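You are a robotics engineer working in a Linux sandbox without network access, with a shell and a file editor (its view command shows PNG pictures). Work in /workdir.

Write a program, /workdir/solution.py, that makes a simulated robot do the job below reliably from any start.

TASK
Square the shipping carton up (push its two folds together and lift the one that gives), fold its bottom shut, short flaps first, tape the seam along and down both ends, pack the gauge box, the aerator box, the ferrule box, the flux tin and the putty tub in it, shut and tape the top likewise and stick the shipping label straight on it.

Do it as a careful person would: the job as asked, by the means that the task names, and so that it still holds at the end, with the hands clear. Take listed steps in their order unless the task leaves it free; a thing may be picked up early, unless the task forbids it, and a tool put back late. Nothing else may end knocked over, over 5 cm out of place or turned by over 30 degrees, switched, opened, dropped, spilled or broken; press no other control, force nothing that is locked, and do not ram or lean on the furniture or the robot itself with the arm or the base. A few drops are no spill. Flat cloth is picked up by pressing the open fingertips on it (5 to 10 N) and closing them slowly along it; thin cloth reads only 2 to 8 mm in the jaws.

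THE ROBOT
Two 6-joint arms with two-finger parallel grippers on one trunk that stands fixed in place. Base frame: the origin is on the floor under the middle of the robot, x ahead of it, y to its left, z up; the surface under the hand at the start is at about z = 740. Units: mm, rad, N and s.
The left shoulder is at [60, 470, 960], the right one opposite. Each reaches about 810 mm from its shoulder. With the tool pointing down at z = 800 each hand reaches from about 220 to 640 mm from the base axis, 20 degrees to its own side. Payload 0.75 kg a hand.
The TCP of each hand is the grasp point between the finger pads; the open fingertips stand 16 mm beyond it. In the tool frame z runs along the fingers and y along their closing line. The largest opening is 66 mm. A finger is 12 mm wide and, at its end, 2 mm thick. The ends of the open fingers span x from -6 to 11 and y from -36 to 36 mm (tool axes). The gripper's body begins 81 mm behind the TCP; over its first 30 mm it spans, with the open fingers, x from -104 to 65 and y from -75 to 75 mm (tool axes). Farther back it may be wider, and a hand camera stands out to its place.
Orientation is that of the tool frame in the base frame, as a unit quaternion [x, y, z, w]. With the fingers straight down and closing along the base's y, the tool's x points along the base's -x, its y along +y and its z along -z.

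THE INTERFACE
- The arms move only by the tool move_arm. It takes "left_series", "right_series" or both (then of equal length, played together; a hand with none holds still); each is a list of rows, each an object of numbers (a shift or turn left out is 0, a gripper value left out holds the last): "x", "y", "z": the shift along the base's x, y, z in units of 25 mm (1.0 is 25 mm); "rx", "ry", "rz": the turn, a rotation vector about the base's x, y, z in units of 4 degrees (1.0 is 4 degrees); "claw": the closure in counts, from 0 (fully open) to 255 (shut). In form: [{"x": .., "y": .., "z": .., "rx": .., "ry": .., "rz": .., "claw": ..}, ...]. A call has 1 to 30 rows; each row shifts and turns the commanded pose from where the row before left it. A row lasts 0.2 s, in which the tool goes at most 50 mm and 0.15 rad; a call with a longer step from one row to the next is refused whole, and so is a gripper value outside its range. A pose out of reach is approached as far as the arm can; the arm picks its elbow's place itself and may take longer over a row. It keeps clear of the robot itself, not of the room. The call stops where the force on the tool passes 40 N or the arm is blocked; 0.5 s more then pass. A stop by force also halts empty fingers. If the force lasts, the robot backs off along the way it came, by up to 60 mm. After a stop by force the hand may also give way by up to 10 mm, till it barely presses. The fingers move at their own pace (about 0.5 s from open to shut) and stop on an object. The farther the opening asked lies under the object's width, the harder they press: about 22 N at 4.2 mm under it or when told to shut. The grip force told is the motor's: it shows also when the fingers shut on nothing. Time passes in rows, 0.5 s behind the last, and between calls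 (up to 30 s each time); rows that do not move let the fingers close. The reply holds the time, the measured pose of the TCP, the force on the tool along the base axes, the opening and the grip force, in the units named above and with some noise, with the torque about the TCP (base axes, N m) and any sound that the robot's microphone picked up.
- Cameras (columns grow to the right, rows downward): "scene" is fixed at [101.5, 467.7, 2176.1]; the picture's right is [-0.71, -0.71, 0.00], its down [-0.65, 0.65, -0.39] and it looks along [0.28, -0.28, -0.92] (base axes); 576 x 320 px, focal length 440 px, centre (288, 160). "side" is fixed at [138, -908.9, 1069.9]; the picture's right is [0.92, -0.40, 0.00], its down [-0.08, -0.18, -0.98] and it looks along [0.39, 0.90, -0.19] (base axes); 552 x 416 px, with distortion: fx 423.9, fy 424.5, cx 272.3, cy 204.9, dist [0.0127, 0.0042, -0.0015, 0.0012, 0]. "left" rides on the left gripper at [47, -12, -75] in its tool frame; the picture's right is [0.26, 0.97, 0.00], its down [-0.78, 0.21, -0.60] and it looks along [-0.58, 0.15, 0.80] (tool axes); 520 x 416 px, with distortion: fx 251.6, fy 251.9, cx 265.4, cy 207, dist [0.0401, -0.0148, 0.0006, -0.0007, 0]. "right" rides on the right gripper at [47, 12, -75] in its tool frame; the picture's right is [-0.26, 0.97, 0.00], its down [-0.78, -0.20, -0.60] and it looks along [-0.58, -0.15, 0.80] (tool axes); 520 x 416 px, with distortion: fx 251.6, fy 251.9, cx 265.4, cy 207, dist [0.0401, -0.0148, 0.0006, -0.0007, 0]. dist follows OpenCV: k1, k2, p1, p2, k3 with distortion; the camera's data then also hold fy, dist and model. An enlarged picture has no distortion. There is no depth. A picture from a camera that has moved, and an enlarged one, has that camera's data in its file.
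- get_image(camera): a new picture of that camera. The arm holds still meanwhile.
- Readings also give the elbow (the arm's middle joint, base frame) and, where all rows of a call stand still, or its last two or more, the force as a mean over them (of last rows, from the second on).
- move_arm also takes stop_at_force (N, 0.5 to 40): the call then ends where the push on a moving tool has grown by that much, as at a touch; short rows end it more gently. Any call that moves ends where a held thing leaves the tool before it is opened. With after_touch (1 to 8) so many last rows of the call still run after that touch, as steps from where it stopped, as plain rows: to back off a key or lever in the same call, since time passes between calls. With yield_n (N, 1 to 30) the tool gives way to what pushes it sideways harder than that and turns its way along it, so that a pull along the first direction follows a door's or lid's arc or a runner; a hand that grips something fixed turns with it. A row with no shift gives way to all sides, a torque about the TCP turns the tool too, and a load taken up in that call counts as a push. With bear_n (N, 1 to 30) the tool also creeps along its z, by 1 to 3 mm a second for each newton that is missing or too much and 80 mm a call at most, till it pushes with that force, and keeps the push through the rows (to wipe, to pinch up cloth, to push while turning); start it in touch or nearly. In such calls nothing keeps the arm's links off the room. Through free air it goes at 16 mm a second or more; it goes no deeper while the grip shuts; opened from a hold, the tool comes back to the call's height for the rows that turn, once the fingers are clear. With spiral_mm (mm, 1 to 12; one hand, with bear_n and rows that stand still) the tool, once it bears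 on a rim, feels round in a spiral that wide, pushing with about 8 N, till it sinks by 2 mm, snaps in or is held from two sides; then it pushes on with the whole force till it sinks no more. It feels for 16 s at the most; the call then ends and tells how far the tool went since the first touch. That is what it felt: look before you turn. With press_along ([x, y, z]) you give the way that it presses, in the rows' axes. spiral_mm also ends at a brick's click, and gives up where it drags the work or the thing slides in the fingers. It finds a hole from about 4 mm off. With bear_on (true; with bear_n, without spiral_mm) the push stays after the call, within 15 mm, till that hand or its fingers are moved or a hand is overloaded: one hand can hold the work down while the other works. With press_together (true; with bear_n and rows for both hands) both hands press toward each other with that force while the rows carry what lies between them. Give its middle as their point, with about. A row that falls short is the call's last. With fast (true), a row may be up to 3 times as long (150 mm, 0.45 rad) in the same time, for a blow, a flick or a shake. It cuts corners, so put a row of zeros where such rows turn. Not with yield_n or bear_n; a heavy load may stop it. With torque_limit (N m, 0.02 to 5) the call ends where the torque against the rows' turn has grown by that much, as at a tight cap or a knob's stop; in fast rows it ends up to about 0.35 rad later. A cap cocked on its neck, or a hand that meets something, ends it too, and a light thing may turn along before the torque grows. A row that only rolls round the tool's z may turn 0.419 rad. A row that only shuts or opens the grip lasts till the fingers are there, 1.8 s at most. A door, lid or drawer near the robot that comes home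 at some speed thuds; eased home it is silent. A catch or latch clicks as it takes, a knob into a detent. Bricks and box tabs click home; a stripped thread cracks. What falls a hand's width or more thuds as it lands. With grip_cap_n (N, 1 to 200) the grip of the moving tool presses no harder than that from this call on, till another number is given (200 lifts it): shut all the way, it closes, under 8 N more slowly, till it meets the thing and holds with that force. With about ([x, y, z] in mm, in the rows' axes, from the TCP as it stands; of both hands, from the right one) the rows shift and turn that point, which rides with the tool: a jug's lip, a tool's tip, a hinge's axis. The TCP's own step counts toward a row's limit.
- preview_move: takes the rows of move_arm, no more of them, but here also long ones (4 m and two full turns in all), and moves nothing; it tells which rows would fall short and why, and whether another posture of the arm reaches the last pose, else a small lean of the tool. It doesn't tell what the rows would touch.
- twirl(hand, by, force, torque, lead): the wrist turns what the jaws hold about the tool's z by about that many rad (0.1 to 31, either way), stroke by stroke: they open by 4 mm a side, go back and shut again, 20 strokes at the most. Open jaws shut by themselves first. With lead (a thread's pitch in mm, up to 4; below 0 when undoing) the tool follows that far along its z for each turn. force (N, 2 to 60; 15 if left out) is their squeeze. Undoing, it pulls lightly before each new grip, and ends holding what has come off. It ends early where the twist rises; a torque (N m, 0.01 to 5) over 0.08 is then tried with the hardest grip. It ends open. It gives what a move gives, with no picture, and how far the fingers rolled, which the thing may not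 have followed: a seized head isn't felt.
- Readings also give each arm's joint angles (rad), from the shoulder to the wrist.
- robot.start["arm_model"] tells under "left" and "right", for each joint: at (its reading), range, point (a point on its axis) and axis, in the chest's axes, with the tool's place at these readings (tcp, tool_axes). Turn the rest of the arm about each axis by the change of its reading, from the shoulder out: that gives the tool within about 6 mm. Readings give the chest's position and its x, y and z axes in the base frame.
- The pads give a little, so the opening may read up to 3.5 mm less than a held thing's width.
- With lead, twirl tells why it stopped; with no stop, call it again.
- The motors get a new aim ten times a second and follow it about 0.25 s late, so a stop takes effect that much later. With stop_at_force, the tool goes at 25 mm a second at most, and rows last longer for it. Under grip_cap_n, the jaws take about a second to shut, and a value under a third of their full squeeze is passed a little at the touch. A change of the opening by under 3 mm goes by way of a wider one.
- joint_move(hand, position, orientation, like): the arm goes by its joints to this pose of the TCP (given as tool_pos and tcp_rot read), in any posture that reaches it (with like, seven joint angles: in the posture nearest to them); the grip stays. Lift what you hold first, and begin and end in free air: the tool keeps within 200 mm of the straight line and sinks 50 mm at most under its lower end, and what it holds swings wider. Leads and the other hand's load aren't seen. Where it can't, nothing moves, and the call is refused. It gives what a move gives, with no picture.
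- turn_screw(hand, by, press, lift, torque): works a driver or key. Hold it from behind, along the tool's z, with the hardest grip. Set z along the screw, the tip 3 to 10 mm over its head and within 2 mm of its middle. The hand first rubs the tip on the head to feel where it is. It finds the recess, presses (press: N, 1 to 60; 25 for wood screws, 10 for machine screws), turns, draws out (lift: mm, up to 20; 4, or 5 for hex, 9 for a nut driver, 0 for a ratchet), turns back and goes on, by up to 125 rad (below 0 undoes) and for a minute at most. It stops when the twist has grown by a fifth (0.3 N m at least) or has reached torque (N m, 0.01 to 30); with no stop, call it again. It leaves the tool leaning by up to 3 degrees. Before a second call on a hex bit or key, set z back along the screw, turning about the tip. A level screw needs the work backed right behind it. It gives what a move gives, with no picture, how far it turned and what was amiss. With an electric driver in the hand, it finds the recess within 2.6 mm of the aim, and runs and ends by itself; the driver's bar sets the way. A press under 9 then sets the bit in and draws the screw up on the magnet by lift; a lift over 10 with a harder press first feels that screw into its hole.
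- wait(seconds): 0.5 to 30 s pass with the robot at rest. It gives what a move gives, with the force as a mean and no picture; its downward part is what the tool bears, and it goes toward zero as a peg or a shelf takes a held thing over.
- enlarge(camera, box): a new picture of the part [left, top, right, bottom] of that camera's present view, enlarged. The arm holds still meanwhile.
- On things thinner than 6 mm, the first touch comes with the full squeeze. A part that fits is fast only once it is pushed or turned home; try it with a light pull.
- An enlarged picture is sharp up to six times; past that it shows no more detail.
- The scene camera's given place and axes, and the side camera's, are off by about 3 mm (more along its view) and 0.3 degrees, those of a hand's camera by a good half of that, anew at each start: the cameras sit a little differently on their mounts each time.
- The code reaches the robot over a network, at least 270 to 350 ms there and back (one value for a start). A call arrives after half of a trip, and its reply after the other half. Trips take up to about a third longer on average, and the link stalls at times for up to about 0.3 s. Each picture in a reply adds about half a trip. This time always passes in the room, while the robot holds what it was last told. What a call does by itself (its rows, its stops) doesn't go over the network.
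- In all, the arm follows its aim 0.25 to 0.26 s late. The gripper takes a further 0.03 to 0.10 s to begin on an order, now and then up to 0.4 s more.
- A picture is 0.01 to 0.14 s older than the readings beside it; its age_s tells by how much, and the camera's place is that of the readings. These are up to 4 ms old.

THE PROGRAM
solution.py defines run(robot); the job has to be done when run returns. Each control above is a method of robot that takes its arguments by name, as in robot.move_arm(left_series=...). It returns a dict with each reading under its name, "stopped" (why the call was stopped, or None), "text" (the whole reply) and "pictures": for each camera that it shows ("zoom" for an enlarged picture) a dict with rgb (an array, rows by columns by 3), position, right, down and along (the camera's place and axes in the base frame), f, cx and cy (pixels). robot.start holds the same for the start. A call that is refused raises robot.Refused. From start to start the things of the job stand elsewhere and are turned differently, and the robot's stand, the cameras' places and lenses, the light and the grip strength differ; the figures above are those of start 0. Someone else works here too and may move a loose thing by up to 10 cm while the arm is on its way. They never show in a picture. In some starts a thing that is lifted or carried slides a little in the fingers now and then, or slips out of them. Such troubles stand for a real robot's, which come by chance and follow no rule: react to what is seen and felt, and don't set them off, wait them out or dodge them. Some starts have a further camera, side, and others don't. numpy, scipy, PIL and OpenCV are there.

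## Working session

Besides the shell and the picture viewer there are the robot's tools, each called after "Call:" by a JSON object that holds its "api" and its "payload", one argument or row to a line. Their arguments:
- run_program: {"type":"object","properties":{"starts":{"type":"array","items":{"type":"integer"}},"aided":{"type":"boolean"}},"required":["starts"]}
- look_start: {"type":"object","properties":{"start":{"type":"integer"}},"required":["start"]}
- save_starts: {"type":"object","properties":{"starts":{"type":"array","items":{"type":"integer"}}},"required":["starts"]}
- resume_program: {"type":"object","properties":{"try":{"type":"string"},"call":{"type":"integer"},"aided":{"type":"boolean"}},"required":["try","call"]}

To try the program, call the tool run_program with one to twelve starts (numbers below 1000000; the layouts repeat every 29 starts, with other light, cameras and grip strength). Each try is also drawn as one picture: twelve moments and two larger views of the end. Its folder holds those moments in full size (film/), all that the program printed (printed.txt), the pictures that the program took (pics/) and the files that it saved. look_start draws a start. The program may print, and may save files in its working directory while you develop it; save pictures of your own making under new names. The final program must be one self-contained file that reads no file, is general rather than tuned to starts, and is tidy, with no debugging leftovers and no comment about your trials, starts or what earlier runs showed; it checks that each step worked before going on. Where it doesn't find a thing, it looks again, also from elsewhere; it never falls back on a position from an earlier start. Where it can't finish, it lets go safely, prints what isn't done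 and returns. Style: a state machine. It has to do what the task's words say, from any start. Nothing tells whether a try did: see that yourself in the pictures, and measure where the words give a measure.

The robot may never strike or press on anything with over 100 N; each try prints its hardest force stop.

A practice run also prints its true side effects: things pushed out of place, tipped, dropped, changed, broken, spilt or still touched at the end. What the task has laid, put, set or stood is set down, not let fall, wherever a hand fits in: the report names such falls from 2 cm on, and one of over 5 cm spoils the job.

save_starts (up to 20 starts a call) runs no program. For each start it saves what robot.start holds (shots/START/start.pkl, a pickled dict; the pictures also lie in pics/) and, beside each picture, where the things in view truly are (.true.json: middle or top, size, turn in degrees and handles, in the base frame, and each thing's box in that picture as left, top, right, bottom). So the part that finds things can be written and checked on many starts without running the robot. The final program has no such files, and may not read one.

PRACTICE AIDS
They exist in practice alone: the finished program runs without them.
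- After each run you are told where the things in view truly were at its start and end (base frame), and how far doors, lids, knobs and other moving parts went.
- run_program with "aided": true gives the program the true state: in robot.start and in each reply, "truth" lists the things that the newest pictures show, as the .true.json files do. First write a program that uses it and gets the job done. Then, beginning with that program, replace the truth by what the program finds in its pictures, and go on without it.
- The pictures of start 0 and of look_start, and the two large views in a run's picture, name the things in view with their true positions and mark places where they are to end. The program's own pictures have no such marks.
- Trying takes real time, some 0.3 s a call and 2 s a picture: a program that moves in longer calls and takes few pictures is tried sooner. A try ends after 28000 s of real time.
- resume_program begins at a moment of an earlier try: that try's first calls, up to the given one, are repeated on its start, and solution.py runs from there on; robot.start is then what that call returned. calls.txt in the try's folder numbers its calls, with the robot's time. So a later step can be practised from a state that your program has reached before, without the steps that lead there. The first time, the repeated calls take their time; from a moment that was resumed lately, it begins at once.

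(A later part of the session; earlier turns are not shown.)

```bash
cd /workdir; cat fin/a_base.py fin/c_rig.py
```

```text
import copy
import functools
import itertools
import math
import re
from collections import Counter, namedtuple

import cv2
import numpy as np
from scipy.spatial.transform import Rotation

# ---------------------------------------------------------------- geometry (mm, degrees, N)

TABLE = 740.0
SIDES = LEFT, RIGHT = 'left', 'right'
SIGN, OTHER = {LEFT: 1.0, RIGHT: -1.0}, {LEFT: RIGHT, RIGHT: LEFT}
X, Y, Z = np.eye(3)
ZERO = np.zeros(3)
TIP = 16.0 * Z
CUBE = np.array(list(itertools.product((-1.0, 1.0), repeat=3)))

# Where a hand is to be, the force it is to push with there, and its opening (None: as it is).
Pose = namedtuple('Pose', 'p R push gap', defaults=(ZERO, None))
Box = namedtuple('Box', 'centre R half')


class Trouble(Exception):
    """A step did not go as planned."""


def vec(*a):
    return np.array(a, float)


def norm(v):
    return float(np.linalg.norm(v))


def unit(v):
    return np.asarray(v, float) / norm(v)


def sin(deg):
    return math.sin(math.radians(deg))


def cos(deg):
    return math.cos(math.radians(deg))


def heading(deg):
    return vec(cos(deg), sin(deg), 0)


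def bearing(v):
    return math.degrees(math.atan2(v[1], v[0]))


def wrap(deg, period=360):
    return (deg + period / 2) % period - period / 2


def level(p, z):
    return vec(p[0], p[1], z)


def spin(w):
    """The rotation by the vector w (rad)."""
    return cv2.Rodrigues(np.asarray(w, float))[0]


def rot(axis, deg):
    return spin(unit(axis) * math.radians(deg))


def turn_between(A, B):
    """The rotation vector (rad) that takes A to B."""
    return Rotation.from_matrix(B @ A.T).as_rotvec()


def angle(A, B):
    return math.degrees(math.acos(np.clip((np.trace(B @ A.T) - 1) / 2, -1, 1)))


def aim(z, y=None, x=None):
    """The tool's orientation with the fingers along z and the closing line near y, or its x near x."""
    z = unit(z)
    x = unit(np.cross(np.cross(z, x) if y is None else y, z))
    return np.column_stack([x, np.cross(z, x), z])


def lean(way, dip):
    """Fingers pointing along a level direction and down by dip, closing level, the camera below."""
    return aim(way * cos(dip) - Z * sin(dip), x=-way * sin(dip) - Z * cos(dip))


def touch(point, R, tip=TIP, push=ZERO, gap=None):
    """The pose that brings a point of the tool to a point of the room."""
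    return Pose(point - R @ np.asarray(tip, float), R, push, gap)


def shifted(pose, by):
    return Pose(pose.p + by, pose.R, ZERO, pose.gap)


def blend(a, b, t, point=ZERO):
    """The pose at t on the way from a to b, on which the given point of the tool goes straight."""
    R = spin(turn_between(a.R, b.R) * t) @ a.R
    p = (a.p + a.R @ point) * (1 - t) + (b.p + b.R @ point) * t - R @ point
    return Pose(p, R, a.push * (1 - t) + b.push * t, b.gap)


def upright(centre, yaw, size):
    return Box(np.asarray(centre, float), rot(Z, yaw), np.asarray(size, float) / 2)


def corners(box):
    return box.centre + (CUBE * box.half) @ box.R.T


def bounds(points):
    """The box round a symmetric set of points."""
    centre = points.mean(0)
    R = np.linalg.svd(points - centre, full_matrices=False)[2].T
    return Box(centre, R, np.abs((points - centre) @ R).max(0))


def distance(points, box):
    """Signed distance of points from a box."""
    q = np.abs((points - box.centre) @ box.R) - box.half
    return np.linalg.norm(np.maximum(q, 0), axis=-1) + np.minimum(q.max(-1), 0)


# ---------------------------------------------------------------- moving the arms

LAG = np.radians([0.3, 0.6, 0.5, 0.22, 0.18, 0.28])   # by which friction keeps each joint behind its aim
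STIFFNESS = vec(70, 220, 220, 35, 65, 12) * 1000      # N mm / rad
SAG = (3.6, 4.0, 5.0)                                 # weight of upper arm, forearm and hand that the motors leave
OPEN = 66.0


class Arm:
    """One arm: what it reads, how far that is off, and what it was last told."""

    def __init__(self, side, reply):
        self.side = side
        self.error = np.zeros(9)   # of the joints' readings (degrees) and of the shoulder's place
        self.let_go()
        self.read(reply)
        self.restart(sag=1)
        self.lapsed = False

    def let_go(self):
        self.point, self.weight, self.held = TIP, 0.0, ()

    def read(self, reply):
        h = self.side
        self.joints = np.array(reply[h + '_joint angles'], float)[[0, 1, 3, 4, 5, 6]]
        self.reading = Pose(np.array(reply[h + '_tool_pos'], float),
                            Rotation.from_quat(reply[h + '_tcp_rot']).as_matrix())
        self.width = reply[h + '_gripper_width']

    def correct(self, pose, joints, error=None):
        """The true pose of something that rides on the hand, from the pose read for it."""
        error = self.error if error is None else error
        p0, R0 = forward(self.side, joints)[:2]
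        p1, R1 = forward(self.side, joints + np.radians(error[:6]))[:2]
        D = R1 @ R0.T
        return Pose(p1 + error[6:] + D @ (pose.p - p0), D @ pose.R)

    def recalibrate(self, error):
        self.q = self.q + np.radians(error - self.error)[:6]
        self.error = error
        self.goal = self.pose_in(self.q)

    def pose_in(self, q):
        p, R = forward(self.side, q)[:2]
        return Pose(p + self.error[6:], R)

    def pose(self):
        return self.correct(self.reading, self.joints)

    def miss(self):
        """From where the tool's working point is to where it should be."""
        now = self.pose()
        return self.goal.p - now.p + (self.goal.R - now.R) @ self.point

    def laden(self):
        return bool(self.held or self.weight)

    def restart(self, keep_aim=False, sag=0.7, push=ZERO):
        """Reckons the commanded pose from where the arm has sagged to; the next call puts the arm back on its aim."""
        self.lapsed, self.play, self.q = True, np.zeros(6), self.joints + np.radians(self.error[:6])
        if not keep_aim:
            self.goal, self.trim = self.pose(), np.zeros(3)
        self.told = blend(self.reading, self.command(self.pose()._replace(push=push)), sag)
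        if not self.laden():
            self.gap = self.width

    def reckon(self):
        """A free hand that rests far from its aim shows that a stop has left the commanded pose elsewhere than thought."""
        now = self.pose()
        self.told = Pose(self.told.p + now.p - self.goal.p, now.R @ self.goal.R.T @ self.told.R)

    def balls(self, q=None):
        return arm_balls(self.side, self.q if q is None else q, self.gap, self.held)

    def command(self, pose):
        """The pose to ask for so that the soft arm gets to this one and pushes as wanted."""
        q = posture_near(self.side, Pose(pose.p + self.trim - self.error[6:], pose.R), self.q)
        self.play = np.clip(self.play + (q - self.q) / math.radians(0.4), -1, 1)
        self.q = q
        p, R, axes, joints = forward(self.side, q)
        torque = np.cross(axes, p + R @ self.point - joints) @ pose.push
        loads = [((joints[1] + joints[2]) / 2, SAG[0], 2), ((joints[2] + joints[3]) / 2, SAG[1], 3),
                 (joints[3] + 90 * R[:, 2], SAG[2], 6), (p + R @ self.point / 2, self.weight, 6)]
        for centre, weight, n in loads:
            torque[:n] += np.cross(axes[:n], centre - joints[:n])[:, 2] * weight
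        return Pose(*forward(self.side, q - np.radians(self.error[:6]) + LAG * self.play + torque / STIFFNESS)[:2])

    def row(self, pose):
        """The next row of move_arm on the way to a pose."""
        want = self.command(pose)
        shift, turn = want.p - self.told.p, turn_between(self.told.R, want.R)
        shift *= min(1, 49 / (norm(shift) + 1e-9))
        turn *= min(1, 0.148 / (norm(turn) + 1e-9))
        self.told, self.goal, self.lapsed = Pose(self.told.p + shift, spin(turn) @ self.told.R), pose, False
        steps = zip(('x', 'y', 'z', 'rx', 'ry', 'rz'), [*shift / 25, *np.degrees(turn) / 4])
        row = {name: float(step) for name, step in steps if abs(step) > 1e-6}
        if pose.gap is not None and abs(pose.gap - self.gap) > 3:
            row['claw'], self.gap = claw(pose.gap), pose.gap
        return row


def claw(gap):
    return round(255 * (1 - min(max(gap, 0), OPEN) / OPEN))


class Rig:
    """Both arms and the cameras; `room` holds the boxes that free moves keep away from."""

    def __init__(self, robot):
        self.robot = robot
        self.arm = {h: Arm(h, robot.start) for h in SIDES}
        self.room = {'trunk': [TRUNK], 'table': [upright((600, 0, TABLE - 200), 0, (800, 1500, 400))]}
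        self.heard = []

    def call(self, name, **arguments):
        reply = getattr(self.robot, name)(**arguments)
        for arm in self.arm.values():
            if arm.side + '_tool_pos' in reply:
                arm.read(reply)
        self.heard += [line[7:] for line in reply['text'].split('\n') if line.startswith('heard')]
        return reply

    def play(self, series, patience=4):
        """Plays a pose a row, and goes on after harmless stops; says why it was cut short, if it was."""
        while True:
            count = len(next(iter(series.values())))
            if not count:
                return None
            moving = set(series)
            series = {**{h: [arm.goal] * count for h, arm in self.arm.items() if arm.lapsed}, **series}
            reply = self.call('move_arm', **{h + '_series': list(map(self.arm[h].row, series[h][:30])) for h in series})
            why = reply['stopped'] or next((line for line in reply['text'].split('\n') if 'out of reach' in line), None)
            done = 30
            if why:
                blamed = [h for h in SIDES if h + ' hand' in why] or SIDES
                short = re.search(r'short by ([\d.]+) mm', why)
                harmless = (float(short[1]) < 25 if short else 'left the tool' in why
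                            and not any(self.arm[h].laden() for h in blamed))
                for h in SIDES if reply['stopped'] else series:
                    arm, keep_aim = self.arm[h], harmless and patience > 0 or h not in (*moving, *blamed)
                    if reply['stopped']:
                        arm.restart(keep_aim)
                    else:
                        arm.restart(keep_aim, 1, arm.goal.push if keep_aim else ZERO)
                if not harmless or patience == 0:
                    return why
                done, patience = min(int(re.search(r'row (\d+)', why)[1]), count - 1) or 1, patience - 1
            series = {h: series[h][done:] for h in moving}

    def move(self, paths, step=35, turn=7, still=0, must=True, patience=4):
        """Leads each hand through its poses, the two in step, by at most step mm and turn degrees a row."""
        paths = {h: [path] if isinstance(path, Pose) else path for h, path in paths.items()}
        series = {h: [self.arm[h].goal._replace(gap=self.arm[h].gap)] for h in paths}
        for i in range(max(map(len, paths.values()))):
            legs = {h: (series[h][-1], path[min(i, len(path) - 1)]) for h, path in paths.items()}
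            n = max(1, *(math.ceil(max((norm(b.p - a.p) + 1.5 * norm(b.push - a.push)) / step, angle(a.R, b.R) / turn))
                         for a, b in legs.values()))
            for h, (a, b) in legs.items():
                change = 0 if b.gap is None else b.gap - a.gap
                stages = max(1, int(abs(change) / 5))
                series[h] += [blend(a, b, k / n, self.arm[h].point)._replace(gap=a.gap + change * (k * stages // n) / stages)
                              for k in range(1, n + 1)]
        why = self.play({h: poses[1:] + poses[-1:] * still for h, poses in series.items()}, patience)
        if why and must:
            raise Trouble('a move was cut short: ' + why[:90])
        return not why

    def go(self, h, *poses, **pace):
        return self.move({h: list(poses)}, **pace)

    def shift(self, h, by, **pace):
        return self.go(h, shifted(self.arm[h].goal, by), **pace)

    def settle(self, *hands, rounds=2):
        """Takes out what the free hands are still off their aim, but for the part that is likely to be friction."""
        for limit in [2] + [4] * (rounds - 1) + [7]:
            off = {h: (self.arm[h].miss(), self.arm[h].trim) for h in hands if norm(self.arm[h].miss()) > limit}
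            if not off:
                return
            for h, (miss, _) in off.items():
                self.nudge(h, miss - 0.35 * np.clip(miss, -4, 4))
            self.move({h: self.arm[h].goal for h in off}, still=1)
            for h, (miss, trim) in off.items():
                if norm(self.arm[h].miss()) > max(8, 0.8 * norm(miss)):   # it has met something
                    self.arm[h].trim, hands = trim, [k for k in hands if k != h]

    def nudge(self, h, by):
        trim = self.arm[h].trim + by
        self.arm[h].trim = trim * min(1, 30 / (norm(trim) + 1e-9))

    def follow(self, paths, limit=math.inf, **pace):
        """Like move, but makes up after each pose for what the work has held the hands back by, up to a limit."""
        before = {h: self.arm[h].trim for h in paths}
        for i in range(max(map(len, paths.values()))):
            poses = {h: path[min(i, len(path) - 1)] for h, path in paths.items()}
            if not self.move(poses, must=False, **pace):
                self.move(poses, **pace)
            for h in paths:
                if norm(self.arm[h].miss()) > limit:
                    raise Trouble(f'something holds the {h} hand back')
                self.nudge(h, 0.6 * self.arm[h].miss())
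        for h in paths:
            self.arm[h].trim = before[h]

    def see_through(self, paths, **pace):
        """Like move, for a load that must not be left in mid-air: after a stop it goes on from the nearest pose."""
        for _ in range(3):
            if self.move(paths, must=False, **pace):
                return
            h = next(iter(paths))
            now = self.arm[h].goal
            i = np.argmin([norm(pose.p - now.p) + 2 * angle(pose.R, now.R) for pose in paths[h]])
            paths = {h: path[min(i + 1, len(path) - 1):] for h, path in paths.items()}

    def back_off(self):
        """Takes the pressure off and draws the hands away; only a thing that one hand holds stays in it."""
        ways = {}
        for h, arm in self.arm.items():
            arm.goal, arm.trim, arm.lapsed = arm.pose(), np.zeros(3), True
            if not arm.held:
                arm.let_go()
            if clearance(arm.balls(), self.obstacles(('trunk',))) < 40:
                back = ZERO if arm.held else -45 * arm.goal.R[:, 2]
                ways[h] = [shifted(arm.goal, back), shifted(arm.goal, back + 70 * Z + 20 * unit(shoulder(h) - arm.goal.p))]
        pinching = {h: min(arm.width + 25, OPEN) for h, arm in self.arm.items() if not arm.held and 1.5 < arm.width < 30}
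        if pinching:
            self.grip(pinching)
        if ways:
            self.move(ways, step=15, must=False)

    def grip(self, gaps):
        """Opens or shuts resting hands; a gap of zero grips hard."""
        for h in gaps:
            self.arm[h].gap = math.inf
        self.play({h: [self.arm[h].goal._replace(gap=gap)] * 3 for h, gap in gaps.items()})

    def holds(self, h, width, leeway=6):
        return max(width - leeway, 1) < self.arm[h].width < min(width + leeway, OPEN - 3)

    def clasp(self, h, width, leeway=6):
        """Shuts a hand; tells whether something of that width is in it."""
        self.grip({h: 0})
        return self.holds(h, width, leeway)

    def wait(self, seconds):
        self.call('wait', seconds=seconds)

    def obstacles(self, but=()):
        return [box for name, boxes in self.room.items() if name not in but for box in boxes]

    def rate(self, h, poses, but=None, squeeze=0):
        """The best posture to begin the poses in, and a mark for them that is above zero if they can be done."""
        best = None
        for q in postures(h, poses[0]):
            way = trace(h, poses, q)
            mark = min(ease(way), 0.3)
            if but is not None and mark > 0:
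                gap = OPEN if poses[0].gap is None else poses[0].gap
                balls = np.vstack([arm_balls(h, k, gap, self.arm[h].held) for k in way])
                mark = min(mark, (clearance(balls, self.obstacles(but)) + squeeze) / 60)
            mark *= 1 - (0.03 * np.abs(q - self.arm[h].q).sum() + 0.4 * (q[4] < 0)) * np.sign(mark)
            if best is None or mark > best[0]:
                best = mark, q
        return best

    def enter(self, h, *plans, but=None, bias=0.0):
        """Goes through free air to the first pose of the best plan, and tells which that is."""
        marks = [self.rate(h, plan, but) for plan in plans]
        i = max(range(len(plans)), key=lambda k: marks[k][0] - bias * k)
        if marks[i][0] < -0.08:
            raise Trouble(f'the {h} arm has no good way to do the next move')
        self.travel(h, marks[i][1], plans[i][0].gap)
        return i

    def routes(self, h, q):
        """Lists of postures from the present one to q, the shorter ones first."""
        def raised(k, by):
            p, R = forward(h, k)[:2]
            inward = unit(level(shoulder(h) - p, 0))
            for back in (0, 40, 80, 120):
                high = posture_near(h, Pose(p + by * Z + back * inward, R), k)
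                if high[2] > 0.5 and np.abs(high - k).max() < 1.2 and (np.clip(high, Q_MIN, Q_MAX) == high).all():
                    return high
            return k - vec(0, by / 450, 0, 0, 0, 0)

        now = self.arm[h].q
        yield [now, q]
        for a, b in sorted(itertools.product((0, 70, 150, 250), repeat=2), key=sum)[1:]:
            yield [now, raised(now, a), raised(q, b), q]
        for a, yaw in itertools.product((70, 150), ((now[0] + q[0]) / 2, 0.2)):
            start, end = raised(now, a), raised(q, a)
            yield [now, start, vec(yaw, -0.6, 1.9, *start[3:]), vec(yaw, -0.6, 1.9, *end[3:]), end, q]

    def travel(self, h, q, gap=None):
        """Takes the arm to a posture by a way that keeps clear of the room and of the other arm."""
        arm, other, boxes = self.arm[h], self.arm[OTHER[h]].balls(), self.obstacles()
        ends = [clearance(arm.balls(k), boxes, other) for k in (arm.q, q)]
        best = None
        for route in self.routes(h, q):
            way = [k for a, b in zip(route, route[1:]) for k in between(a, b)]
            room = [clearance(arm.balls(k), boxes, other) - min(25, ends[0] + 4 * i, ends[1] + 4 * (len(way) - 1 - i))
                    for i, k in enumerate(way)]
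            if best is None or min(room, default=0) > best[0]:
                best = min(room, default=0), way
            if best[0] > -3:
                break
        if best[0] < -20:
            raise Trouble(f'no free way for the {h} arm')
        arm.trim = np.zeros(3)
        for bent_up, way in itertools.groupby(best[1] or [q], key=lambda k: k[4] > 0):
            way = list(way)
            if bent_up != (arm.q[4] > 0):
                self.jump(h, way[0])
            if (not self.go(h, *map(arm.pose_in, way), step=48, turn=8.4, must=False, patience=0)
                    or np.abs(arm.joints - way[-1]).max() > 0.5):
                self.jump(h, way[-1])
        if norm(arm.miss()) > 8:
            arm.reckon()
        if gap is not None and abs(gap - arm.gap) > 3:
            self.grip({h: gap})

    def jump(self, h, q):
        """Lets the robot itself find the way to a posture."""
        arm = self.arm[h]
        arm.q, pose = q, arm.pose_in(q)
        want = arm.command(pose)
        try:
            reply = self.call('joint_move', hand=h, position=want.p.tolist(), like=np.insert(q, 2, 0).tolist(),
                              orientation=Rotation.from_matrix(want.R).as_quat().tolist())
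        except self.robot.Refused as refusal:
            arm.q = arm.joints + np.radians(arm.error[:6])
            raise Trouble(f'the {h} arm cannot get there: {refusal}')
        arm.told, arm.goal, arm.lapsed = want, pose, False
        if reply['stopped']:
            for each in self.arm.values():
                each.restart(each is not arm)
            raise Trouble('a move was cut short: ' + reply['stopped'][:90])
```

```bash
cd /workdir; cat fin/f_eye.py fin/y_job.py
```

```text
# ---------------------------------------------------------------- looking for things

SCENE = 'scene'
CAMERA = vec(47, 0, -75)   # a hand's camera, in the tool's axes
RESTS = (vec(215, 400, 1000), vec(200, 190, 960))
LOOKOUTS = [vec(x, y, TABLE) for x in (400, 620) for y in (-450, -150, 150, 400)]


def remounted(camera, by):
    return Pose(camera.p + camera.R @ by[:3], camera.R @ spin(np.radians(by[3:])))


class Thing:
    """What a thing looks like, and the numbers of its shape: as last seen, or as expected till it is found."""

    def __init__(self, name, colours, shape, x, spread, turns, bulk=None):
        self.name, self.colours, self.turns, self.found = name, colours, turns, False
        self.become(shape, x, spread, bulk)

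    def become(self, shape, x, spread, bulk=None, others=()):
        """others: what else the numbers after its place and heading may be."""
        self.shape, self.x, self.spread, self.bulk, self.others = shape, np.array(x, float), spread, bulk or shape, others

    def frame(self, z=TABLE):
        return Frame(level(self.x, z), self.x[2])

    def points(self):
        return np.vstack(self.shape(self.x))

    def paint(self, picture, card=0.0):
        """The picture as it is to be read for this thing, and how far each pixel may belong to it; card: the carton's pixels."""
        share, scale = picture.share(*self.colours), min(float(picture.scale(self.points().mean(0))), 2.5)
        disc = lambda radius: cv2.getStructuringElement(cv2.MORPH_ELLIPSE, (2 * math.ceil(radius * scale) + 1,) * 2)
        if self.name not in ('carton', 'gun'):   # there is print on it
            if self.name != 'label':
                near = cv2.dilate(cv2.morphologyEx(share, cv2.MORPH_OPEN, disc(1)), disc(30)) * (1 - card)
                share = np.minimum(share + near * picture.share('white' if self.name in ITEMS else 'brown'), 1)
            share = cv2.morphologyEx(share, cv2.MORPH_CLOSE, disc(5 if self.name == 'signboard' else 2.5))
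        if self.name == 'label':   # what is dark round it is its feeder, not an arm
            picture = copy.copy(picture)
            picture.dark = 0 * picture.dark
        return picture, share


class Eye:
    """Finds things. All places are as the scene camera has them; the arms are calibrated to agree."""

    def __init__(self, rig):
        self.rig = rig
        self.lens = {name: Picture(data) for name, data in rig.robot.start['pictures'].items()}
        self.table = {}   # its tint and lightness in each camera
        self.gauge(SCENE, self.lens[SCENE], vec(480, 0), 300)
        self.mount = {h: np.zeros(6) for h in SIDES}   # how a hand's camera sits off its given place
        tool = rig.arm[RIGHT].reading
        self.seat = Pose((self.lens[RIGHT].reported.p - tool.p) @ tool.R, tool.R.T @ self.lens[RIGHT].reported.R)
        self.things = {thing.name: thing for thing in (
            Thing('carton', ('brown',), lying_carton, (450, 0, -90, 2), (20, 20, 5, 0.1), range(-45, 46, 5)),
            Thing('signboard', ('white',), signboard, (700, 0, 0), (30, 30, 8), range(-32, 33, 8)),
            Thing('gun', ('orange', 'red'), lying_gun, (400, -450, 0), (20, 20, 8), range(-180, 180, 10), gun_bulk),
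            Thing('label', ('white',), solid(LABEL, TABLE + FEEDER[2]), (650, -380, 0), (20, 20, 8), range(-56, 57, 8), feeder),
            *(Thing(name, (item.colour,), lying_item(item), (480, 230, 0, 0), (10, 10, 0.01 if item.round else 8, 0.01),
                    [0] if item.round else range(0, 180, 10)) for name, item in ITEMS.items()))}

    def gauge(self, camera, picture, middle, reach):
        grey = picture.grey(middle, reach)
        self.table[camera] = grey, picture.lightness(grey, middle, reach, 105.0)

    def camera(self, h, picture, error=None, mount=None):
        """Where a hand's camera truly was."""
        return remounted(self.rig.arm[h].correct(picture.reported, picture.joints, error),
                         self.mount[h] if mount is None else mount)

    def look(self, camera, points, margin):
        """A new picture; that of the scene camera is enlarged round the points."""
        lens = self.lens[camera]
        low, high = np.zeros(2), lens.size
        if camera == SCENE:
            pixels = lens.pixel(np.vstack([points + margin * heading(a) for a in range(0, 360, 45)]))
            low = np.clip(pixels.min(0), 0, lens.size - 60)
            high = np.clip(pixels.max(0), low + 60, lens.size)
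        box = [int(k) for k in (*low, *high)]
        picture = Picture(self.rig.call('enlarge', camera=camera, box=box)['pictures']['zoom'])
        middle, reach = points.mean(0), max(np.ptp(points, axis=0).max() / 2 + margin, 150)
        if camera in SIDES:
            picture.joints = self.rig.arm[camera].joints
            picture.camera = self.camera(camera, picture)
        if camera not in self.table:
            self.gauge(camera, picture, middle, reach)
        grey, usual = self.table[camera]
        picture.develop(grey, min(max(picture.lightness(grey, middle, reach, usual), 0.7 * usual), 1.15 * usual))
        if camera == SCENE:
            picture.screen(np.vstack([arm.balls() for arm in self.rig.arm.values()]))
        return picture

    def match(self, picture, thing, reach, turns):
        """The best fit of a thing within reach of its last place, if it is a good one."""
        cover = lambda other: picture.cover(other.shape(other.x)) if other.found else 0.0
        picture, share = thing.paint(picture, cover(self.things['carton']) if thing.name == 'signboard' else 0.0)
        for name in ('signboard', 'gun'):
            if thing.name not in (name, 'carton'):
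                share = share * (1 - cover(self.things[name]))
        size = np.ptp(thing.points(), axis=0).max()
        cell, best = 3 if size < 150 else 5, Fit(thing.x, 0.0, 1.0)
        worth = lambda found: found.match * found.seen + 0.45 * (1 - found.seen)
        for rest in (thing.x[3:], *thing.others):
            mark, x = search(picture, share, thing.shape, np.r_[thing.x[:3], rest], reach, turns, cell)
            found = fit(picture, share, thing.shape, x, thing.spread, (2.5 * cell, 6, 4, 3))
            if mark > 0.3 and found.seen > 0.38 and worth(found) > worth(best) + 0.03:
                best = found
            if best.match > 0.85 and best.seen > 0.5:
                break
        return best if best.match > (0.42 if thing.name in (*ITEMS, 'signboard') else 0.6) else None

    def spot(self, name, picture, reach, anew=False):
        """Tells whether a picture shows the thing, and takes down where."""
        thing = self.things[name]
        anew = anew or not thing.found or len(thing.turns) == 1
        found = self.match(picture, thing, reach, thing.turns if anew else range(-24, 25, 4))
        if found:
            thing.x, thing.found = found.x, True
            self.enter_up(name)
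        return bool(found)

    def enter_up(self, name):
        thing = self.things[name]
        self.rig.room[name] = [bounds(part) for part in thing.bulk(thing.x)]

    def glance(self, name, camera, reach, anew=False):
        return self.spot(name, self.look(camera, self.things[name].points(), reach + 20), reach, anew)

    def find(self, name):
        """Looks for a thing: in the scene, again with the arms out of the way, and then from the hands."""
        thing, rig = self.things[name], self.rig
        if thing.found and self.glance(name, SCENE, 40):
            return thing.frame()
        free = [h for h in SIDES if not rig.arm[h].held]
        for rest in RESTS:
            self.rest(*free, where=rest)
            if self.glance(name, SCENE, 130 if thing.found and rest is RESTS[0] else 380, True):
                return thing.frame()
        for target in [thing.points().mean(0)] * thing.found + sorted(LOOKOUTS, key=lambda p: norm(p[:2] - thing.x[:2])):
            for h in free:
                views = self.views(h, target) if target[1] * SIGN[h] > -200 else []
                if views:
                    rig.travel(h, min(views, key=lambda q: np.abs(q - rig.arm[h].q).sum()))
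                    rig.wait(0.5)
                    thing.x[:2] = target[:2]
                    seen = self.glance(name, h, 200, True)
                    self.rest(h)
                    if seen:
                        return thing.frame()
                    break
        raise Trouble(f'the {name} is nowhere to be seen')

    def confirm(self):
        """Looks again, with the hands over it, whether the carton has been moved meanwhile."""
        thing = self.things['carton']
        as_it_was = copy.copy(thing)
        as_it_was.others = ()
        found = self.match(self.look(SCENE, thing.points(), 140), as_it_was, 120, range(-24, 25, 4))
        if found and Frame(level(found.x, TABLE), found.x[2]).apart(thing.frame()) > 14:
            raise Trouble('the carton is no longer where it was')

    def peer(self, h, target, facing):
        """A picture of a point of a wall from a hand's camera, or None if the arm has no view of it."""
        rig = self.rig
        views = self.views(h, target, 230, (40, 52), bearing(-facing) + vec(0, 25, -25))
        if not views:
            return None
        rig.travel(h, min(views, key=lambda q: np.abs(q - rig.arm[h].q).sum()), OPEN)
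        rig.wait(0.5)
        return self.look(h, target[None], 100)

    def rest(self, *hands, where=RESTS[0]):
        """Takes hands out of the scene camera's view of the table."""
        for h in hands:
            p = where * vec(1, SIGN[h], 1)
            if norm(self.rig.arm[h].goal.p - p) > 20:
                self.rig.enter(h, *([Pose(p, aim(-Z, x=side * Y))] for side in (1, -1)))

    def views(self, h, target, away=330, tilts=(12, 28, 42), azimuths=range(0, 360, 45)):
        """Postures in which a hand's camera sees a point from above it."""
        found, boxes, other = [], self.rig.obstacles(), self.rig.arm[OTHER[h]].balls()
        for tilt, azimuth, roll in itertools.product(tilts, azimuths, range(0, 360, 60)):
            way = heading(azimuth) * sin(tilt) - Z * cos(tilt)
            pose = touch(target - away * way, aim(way, x=heading(roll)) @ rot(Y, 22), CAMERA)
            found += [q for q in postures(h, pose)[:1] if slack(q) > 0.2 and clearance(arm_balls(h, q, OPEN), boxes, other) > away / 7]
        return found

    def calibrate(self, h):
        """Finds how far an arm's readings are off, from varied views of the flat carton and of what lies beside it."""
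        rig, carton = self.rig, self.things['carton']
        before = self.find('carton')
        beside = [thing.points().mean(0) for thing in self.things.values()
                  if thing.found and thing.name in (ITEMS if h == LEFT else ('gun', 'label'))]
        chosen, pictures = [], []
        for target, count in ((carton.points().mean(0), 5), (np.mean(beside or [carton.points().mean(0)], 0), 3)):
            views = np.array(self.views(h, target))
            for _ in range(count):
                apart = [np.linalg.norm(views - q, axis=1) for q, _ in chosen or [(rig.arm[h].q, None)]]
                chosen.append((views[np.min(apart, 0).argmax()], count == 5))
        while chosen:
            chosen.sort(key=lambda view: -np.abs(view[0] - rig.arm[h].q).max())
            q, centred = chosen.pop()
            rig.travel(h, q, OPEN)
            rig.wait(0.5)
            pictures.append((self.look(h, carton.points(), 100), centred))
        self.rest(h)
        if self.find('carton').apart(before) > 5:
            raise Trouble('the carton was moved during the calibration')
        self.adjust(h, pictures)

    def adjust(self, h, pictures):
        """Fits the errors of an arm and of its camera so that the pictures show the things where they are."""
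        carton, arm = self.things['carton'], self.rig.arm[h]
        things = [thing for thing in self.things.values() if thing.found and thing.name != 'signboard']
        shapes = {thing: thing.shape(thing.x) for thing in things}
        painted = {(p, thing): thing.paint(p) for p, _ in pictures for thing in things
                   if thing is carton or p.shows(p.pixel(thing.points().mean(0)))}
        edges = {}
        for p in (p for p, centred in pictures if centred):
            x = search(*painted[p, carton], carton.shape, carton.x, 70, range(-12, 13, 3), 5)[1]
            x = fit(*painted[p, carton], carton.shape, x, carton.spread, (16, 12)).x
            edges[p, carton] = outline(*painted[p, carton], carton.shape(x), 14)[0]

        def errors(k):
            cameras = {p: self.camera(h, p, k[:9], k[9:15]) for p, _ in pictures}
            shapes[carton] = carton.shape(carton.x + vec(0, 0, k[15], 0))
            return np.concatenate([misfit(p, found, shapes[thing], cameras[p]) for (p, thing), found in edges.items()]) / 2

        spread = vec(*[2.5] * 6, 8, 8, 4, *[1.5] * 3, *[0.2] * 3, 0.4)
        e = solve(errors, 0 * spread, 0 * spread, spread, 15, 4)
        for reach in (12, 8, 6, 4, 3):
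            for (p, thing), (shown, share) in painted.items():
                p.camera = shown.camera = self.camera(h, p, e[:9], e[9:15])
                if (p, thing) in edges or reach < 10:
                    edges[p, thing] = outline(shown, share, shapes[thing], reach)[0]
            e = solve(errors, e, 0 * e, spread, reach / 6)
        if len(errors(e)) < 500 or np.median(np.abs(errors(e))) > 0.6:
            raise Trouble(f'the views from the {h} hand do not agree')
        arm.recalibrate(e[:9])
        self.mount[h] = e[9:15]

    def held_gun(self, axes, grip):
        """The roller's place and the gun's axes in the right tool's, if it was gripped with these axes at this point."""
        picture = self.look(RIGHT, np.array([level(self.rig.arm[RIGHT].goal.p, TABLE)]), 200)
        picture.camera = remounted(self.seat, self.mount[RIGHT])
        shares, spread = (picture.share('red'), picture.share('orange')), vec(8, 1.5, 5, 3, 8, 3)

        def seat(x):
            R = axes @ spin(np.radians(x[3:]))
            return R @ (x[:3] - grip), R

        fits = []
        for droop, twist in itertools.product((2, 12, 22, 32), (0, -5)):
            x = expected = vec(0, -twist / 3, 0, 0, droop, twist)
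            for reach in (10, 8, 6, 4, 3, 2):
                edges = [outline(picture, share, [part], reach)[0] for share, part in zip(shares, gun_parts(*seat(x)))]
                errors = lambda k: np.concatenate([misfit(picture, found, [part])
                                                   for found, part in zip(edges, gun_parts(*seat(k)))])
                x = solve(errors, x, expected, spread, reach / 4)
            fits.append((np.clip(1 - np.abs(errors(x)), 0, 1).sum(), x))
        mark, x = max(fits, key=lambda found: found[0])
        if mark < 20:
            raise Trouble('the tape gun is not to be seen in the fingers')
        handle, R = seat(x)
        return handle + R @ ROLLER, R


# ---------------------------------------------------------------- the job

class Job:
    """Each state looks at how things stand, does its part and names the next state."""

    STEPS = ('squaring the carton up', 'folding its bottom', 'taping its bottom', 'packing the five items',
             'folding its top', 'taping its top', 'sticking the label on')
    VISITS = {'clear': 10, 'slide': 9, 'square': 10, 'pack': 20, 'fold': 9, 'carry': 8, 'take_gun': 10, 'tape': 8, 'stow_gun': 10, 'inspect': 8}

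    def __init__(self, robot):
        self.rig = rig = Rig(robot)
        self.eye = eye = Eye(rig)
        self.carton = eye.things['carton']
        self.packing, self.squaring, self.folding = Packing(rig, eye), Squaring(rig, eye), Folding(rig, eye)
        self.carrying, self.taping, self.labelling = Carrying(rig, eye), Taping(rig, eye), Labelling(rig, eye)
        self.rim, self.calibrated = RIM_ON_FLAPS, set()
        self.done, self.strokes = set(), 0

    def locate(self, over=0.0):
        """The middle of the standing carton's rim, seen with the free hands out of the way."""
        self.eye.rest(*(h for h in SIDES if not self.rig.arm[h].held))
        self.eye.find('carton')
        return self.carton.frame(self.rim + over)

    def tick(self, bottom, top=None):
        self.done.add(self.STEPS[bottom if top is None or self.rim == RIM_ON_FLAPS else top])

    def survey(self):
        rig, eye = self.rig, self.eye
        rig.room['unseen'] = [upright((600, 0, TABLE), 0, (700, 1300, 200))]
        eye.rest(*SIDES)
        del rig.room['unseen']
        for names, middle, reach in ((('carton', 'signboard', 'gun', 'label'), (500, 0), 700), (ITEMS, (480, 200), 330)):
            picture = eye.look(SCENE, np.array([[*middle, TABLE]]), reach)
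            for name in names:
                eye.spot(name, picture, 330)
        for name, thing in eye.things.items():
            if thing.found:
                eye.glance(name, SCENE, 30)
        return 'calibrate'

    def calibrate(self):
        for h in SIDES:
            if h not in self.calibrated:
                self.eye.calibrate(h)
                self.calibrated.add(h)
        for name, thing in self.eye.things.items():
            if not thing.found:
                self.eye.find(name)
        return 'clear'

    def clear(self):
        self.eye.find('carton')
        self.packing.clear(self.squaring.lane())
        return 'slide'

    def slide(self):
        self.eye.rest(*SIDES)
        at, site = self.eye.find('carton'), self.squaring.site()
        if site.apart(at) < 5:
            return 'square'
        self.squaring.slide(site)
        return 'slide'

    def square(self):
        at = self.eye.find('carton')
        if self.carton.x[3] < 50 and not self.squaring.suits(at, -4):
            return 'clear'
        if self.carton.x[3] < 15:
            self.squaring.open()
        elif self.carton.x[3] < 80:
            self.squaring.bend()
        else:
            return 'stand'
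        return 'square'

    def stand(self):
        if self.carton.shape is lying_carton:
            self.eye.find('carton')
            self.squaring.stand()
        return 'place'

    def place(self):
        try:
            at = self.locate()
        except Trouble:
            self.squaring.expect(STANDING_PLACE, 88)
            return 'square'
        if at.apart(FOLDING_PLACE) < 25:
            self.tick(0)
            return 'fold'
        self.squaring.place()
        return 'place'

    def fold(self):
        top = self.locate()
        if top.apart(FOLDING_PLACE) > 45:
            return 'place' if self.rim == RIM_ON_FLAPS and not self.folding.begun else 'carry'
        if not self.folding.covered and (self.folding.begun or self.carton.x[6:].max() > 3):
            self.folding.splay(top, 30 + 1.5 * min(max(*self.carton.x[6:], 0), 25))
            top = self.locate()
        if self.folding.covered:
            self.folding.both_longs(top)
        elif self.rim == RIM_ON_FLAPS:
            self.folding.bottom(top, self.locate)
        else:
            self.folding.top(top)
        self.tick(1, 4)
        self.strokes = 0
        return 'take_gun'

    def take_gun(self):
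        if not self.taping.has_gun():
            self.eye.rest(*SIDES)
            self.taping.take()
        return 'tape'

    def tape(self):
        if not self.taping.has_gun():
            return 'take_gun'
        top = self.locate(BOARD / 2)
        self.taping.measure()
        self.taping.hold(top)
        self.strokes += 1
        self.taping.stroke(top)
        return 'stow_gun'

    def stow_gun(self):
        if not self.taping.has_gun():
            self.taping.take()
        self.taping.put_back()
        return 'inspect'

    def inspect(self):
        self.folding.expect(0, 90, 90, 90, 90)
        share, ends = self.taping.inspect(self.locate(BOARD / 2))
        if share > 0.85 and min(ends, default=40) >= 30:
            self.tick(2, 5)
        elif self.strokes < 3:
            return 'take_gun'
        return 'turn' if self.rim == RIM_ON_FLAPS else 'take_label'

    def turn(self):
        if self.rim == RIM_ON_FLAPS:
            self.locate()
            self.carrying.turn_over()
            self.rim = RIM_ON_BOTTOM
        return 'splay'

    def splay(self):
        top = self.locate()
        if top.apart(PACKING_PLACE) > 45:
            self.carrying.carry(PACKING_PLACE, self.rim - 40)
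        elif self.carton.x[6:].max() > -40:
            self.folding.splay(top, 98)
        else:
            return 'pack'
        return 'splay'

    def pack(self):
        if len(self.packing.packed) == len(ITEMS):
            self.tick(3)
            return 'carry'
        self.packing.pack(self.packing.next_item())
        return 'pack'

    def carry(self):
        if self.locate().apart(FOLDING_PLACE) < 30:
            return 'fold'
        self.carrying.carry(FOLDING_PLACE, self.rim - 40)
        return 'carry'

    def take_label(self):
        if not self.rig.arm[RIGHT].held:
            self.labelling.take(self.locate(BOARD / 2))
        return 'lay_label'

    def lay_label(self):
        if self.rig.arm[RIGHT].held:
            self.labelling.lay(self.locate(BOARD / 2))
        return 'rub_label'

    def rub_label(self):
        self.labelling.rub(self.carton.frame(self.rim + BOARD / 2))
        askew = self.labelling.askew(self.locate(BOARD / 2))
        if askew is not None and abs(askew) < 8:
            self.tick(6)
        return None

    def attempt(self, action):
        """What an action gives; or, where it runs into trouble, that trouble."""
        try:
            return action()
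        except (Trouble, self.rig.robot.Refused) as trouble:
            return Trouble(trouble)

    def recover(self):
        """Writes off what has left the fingers and draws the hands back."""
        self.taping.has_gun()
        for h in SIDES:
            self.packing.has(h)
        self.rig.back_off()

    def withdraw(self):
        """Sets down whatever the hands still hold and takes them clear."""
        self.attempt(self.packing.empty_hands)
        if self.taping.has_gun():
            self.attempt(self.taping.put_back)
        elif self.rig.arm[RIGHT].held and RIGHT not in self.packing.holding:
            self.attempt(self.labelling.put_back)
        self.attempt(lambda: self.eye.rest(*SIDES))

    def run(self, state='survey'):
        visits = Counter()
        while state and visits[state] < self.VISITS.get(state, 6):
            visits[state] += 1
            outcome = self.attempt(getattr(self, state))
            if isinstance(outcome, Trouble):
                print(f'{state}: {outcome}')
                self.attempt(self.recover)
            else:
                state = outcome
        self.withdraw()
        for step in self.STEPS:
            if step not in self.done:
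                print('Not done:', step)
```

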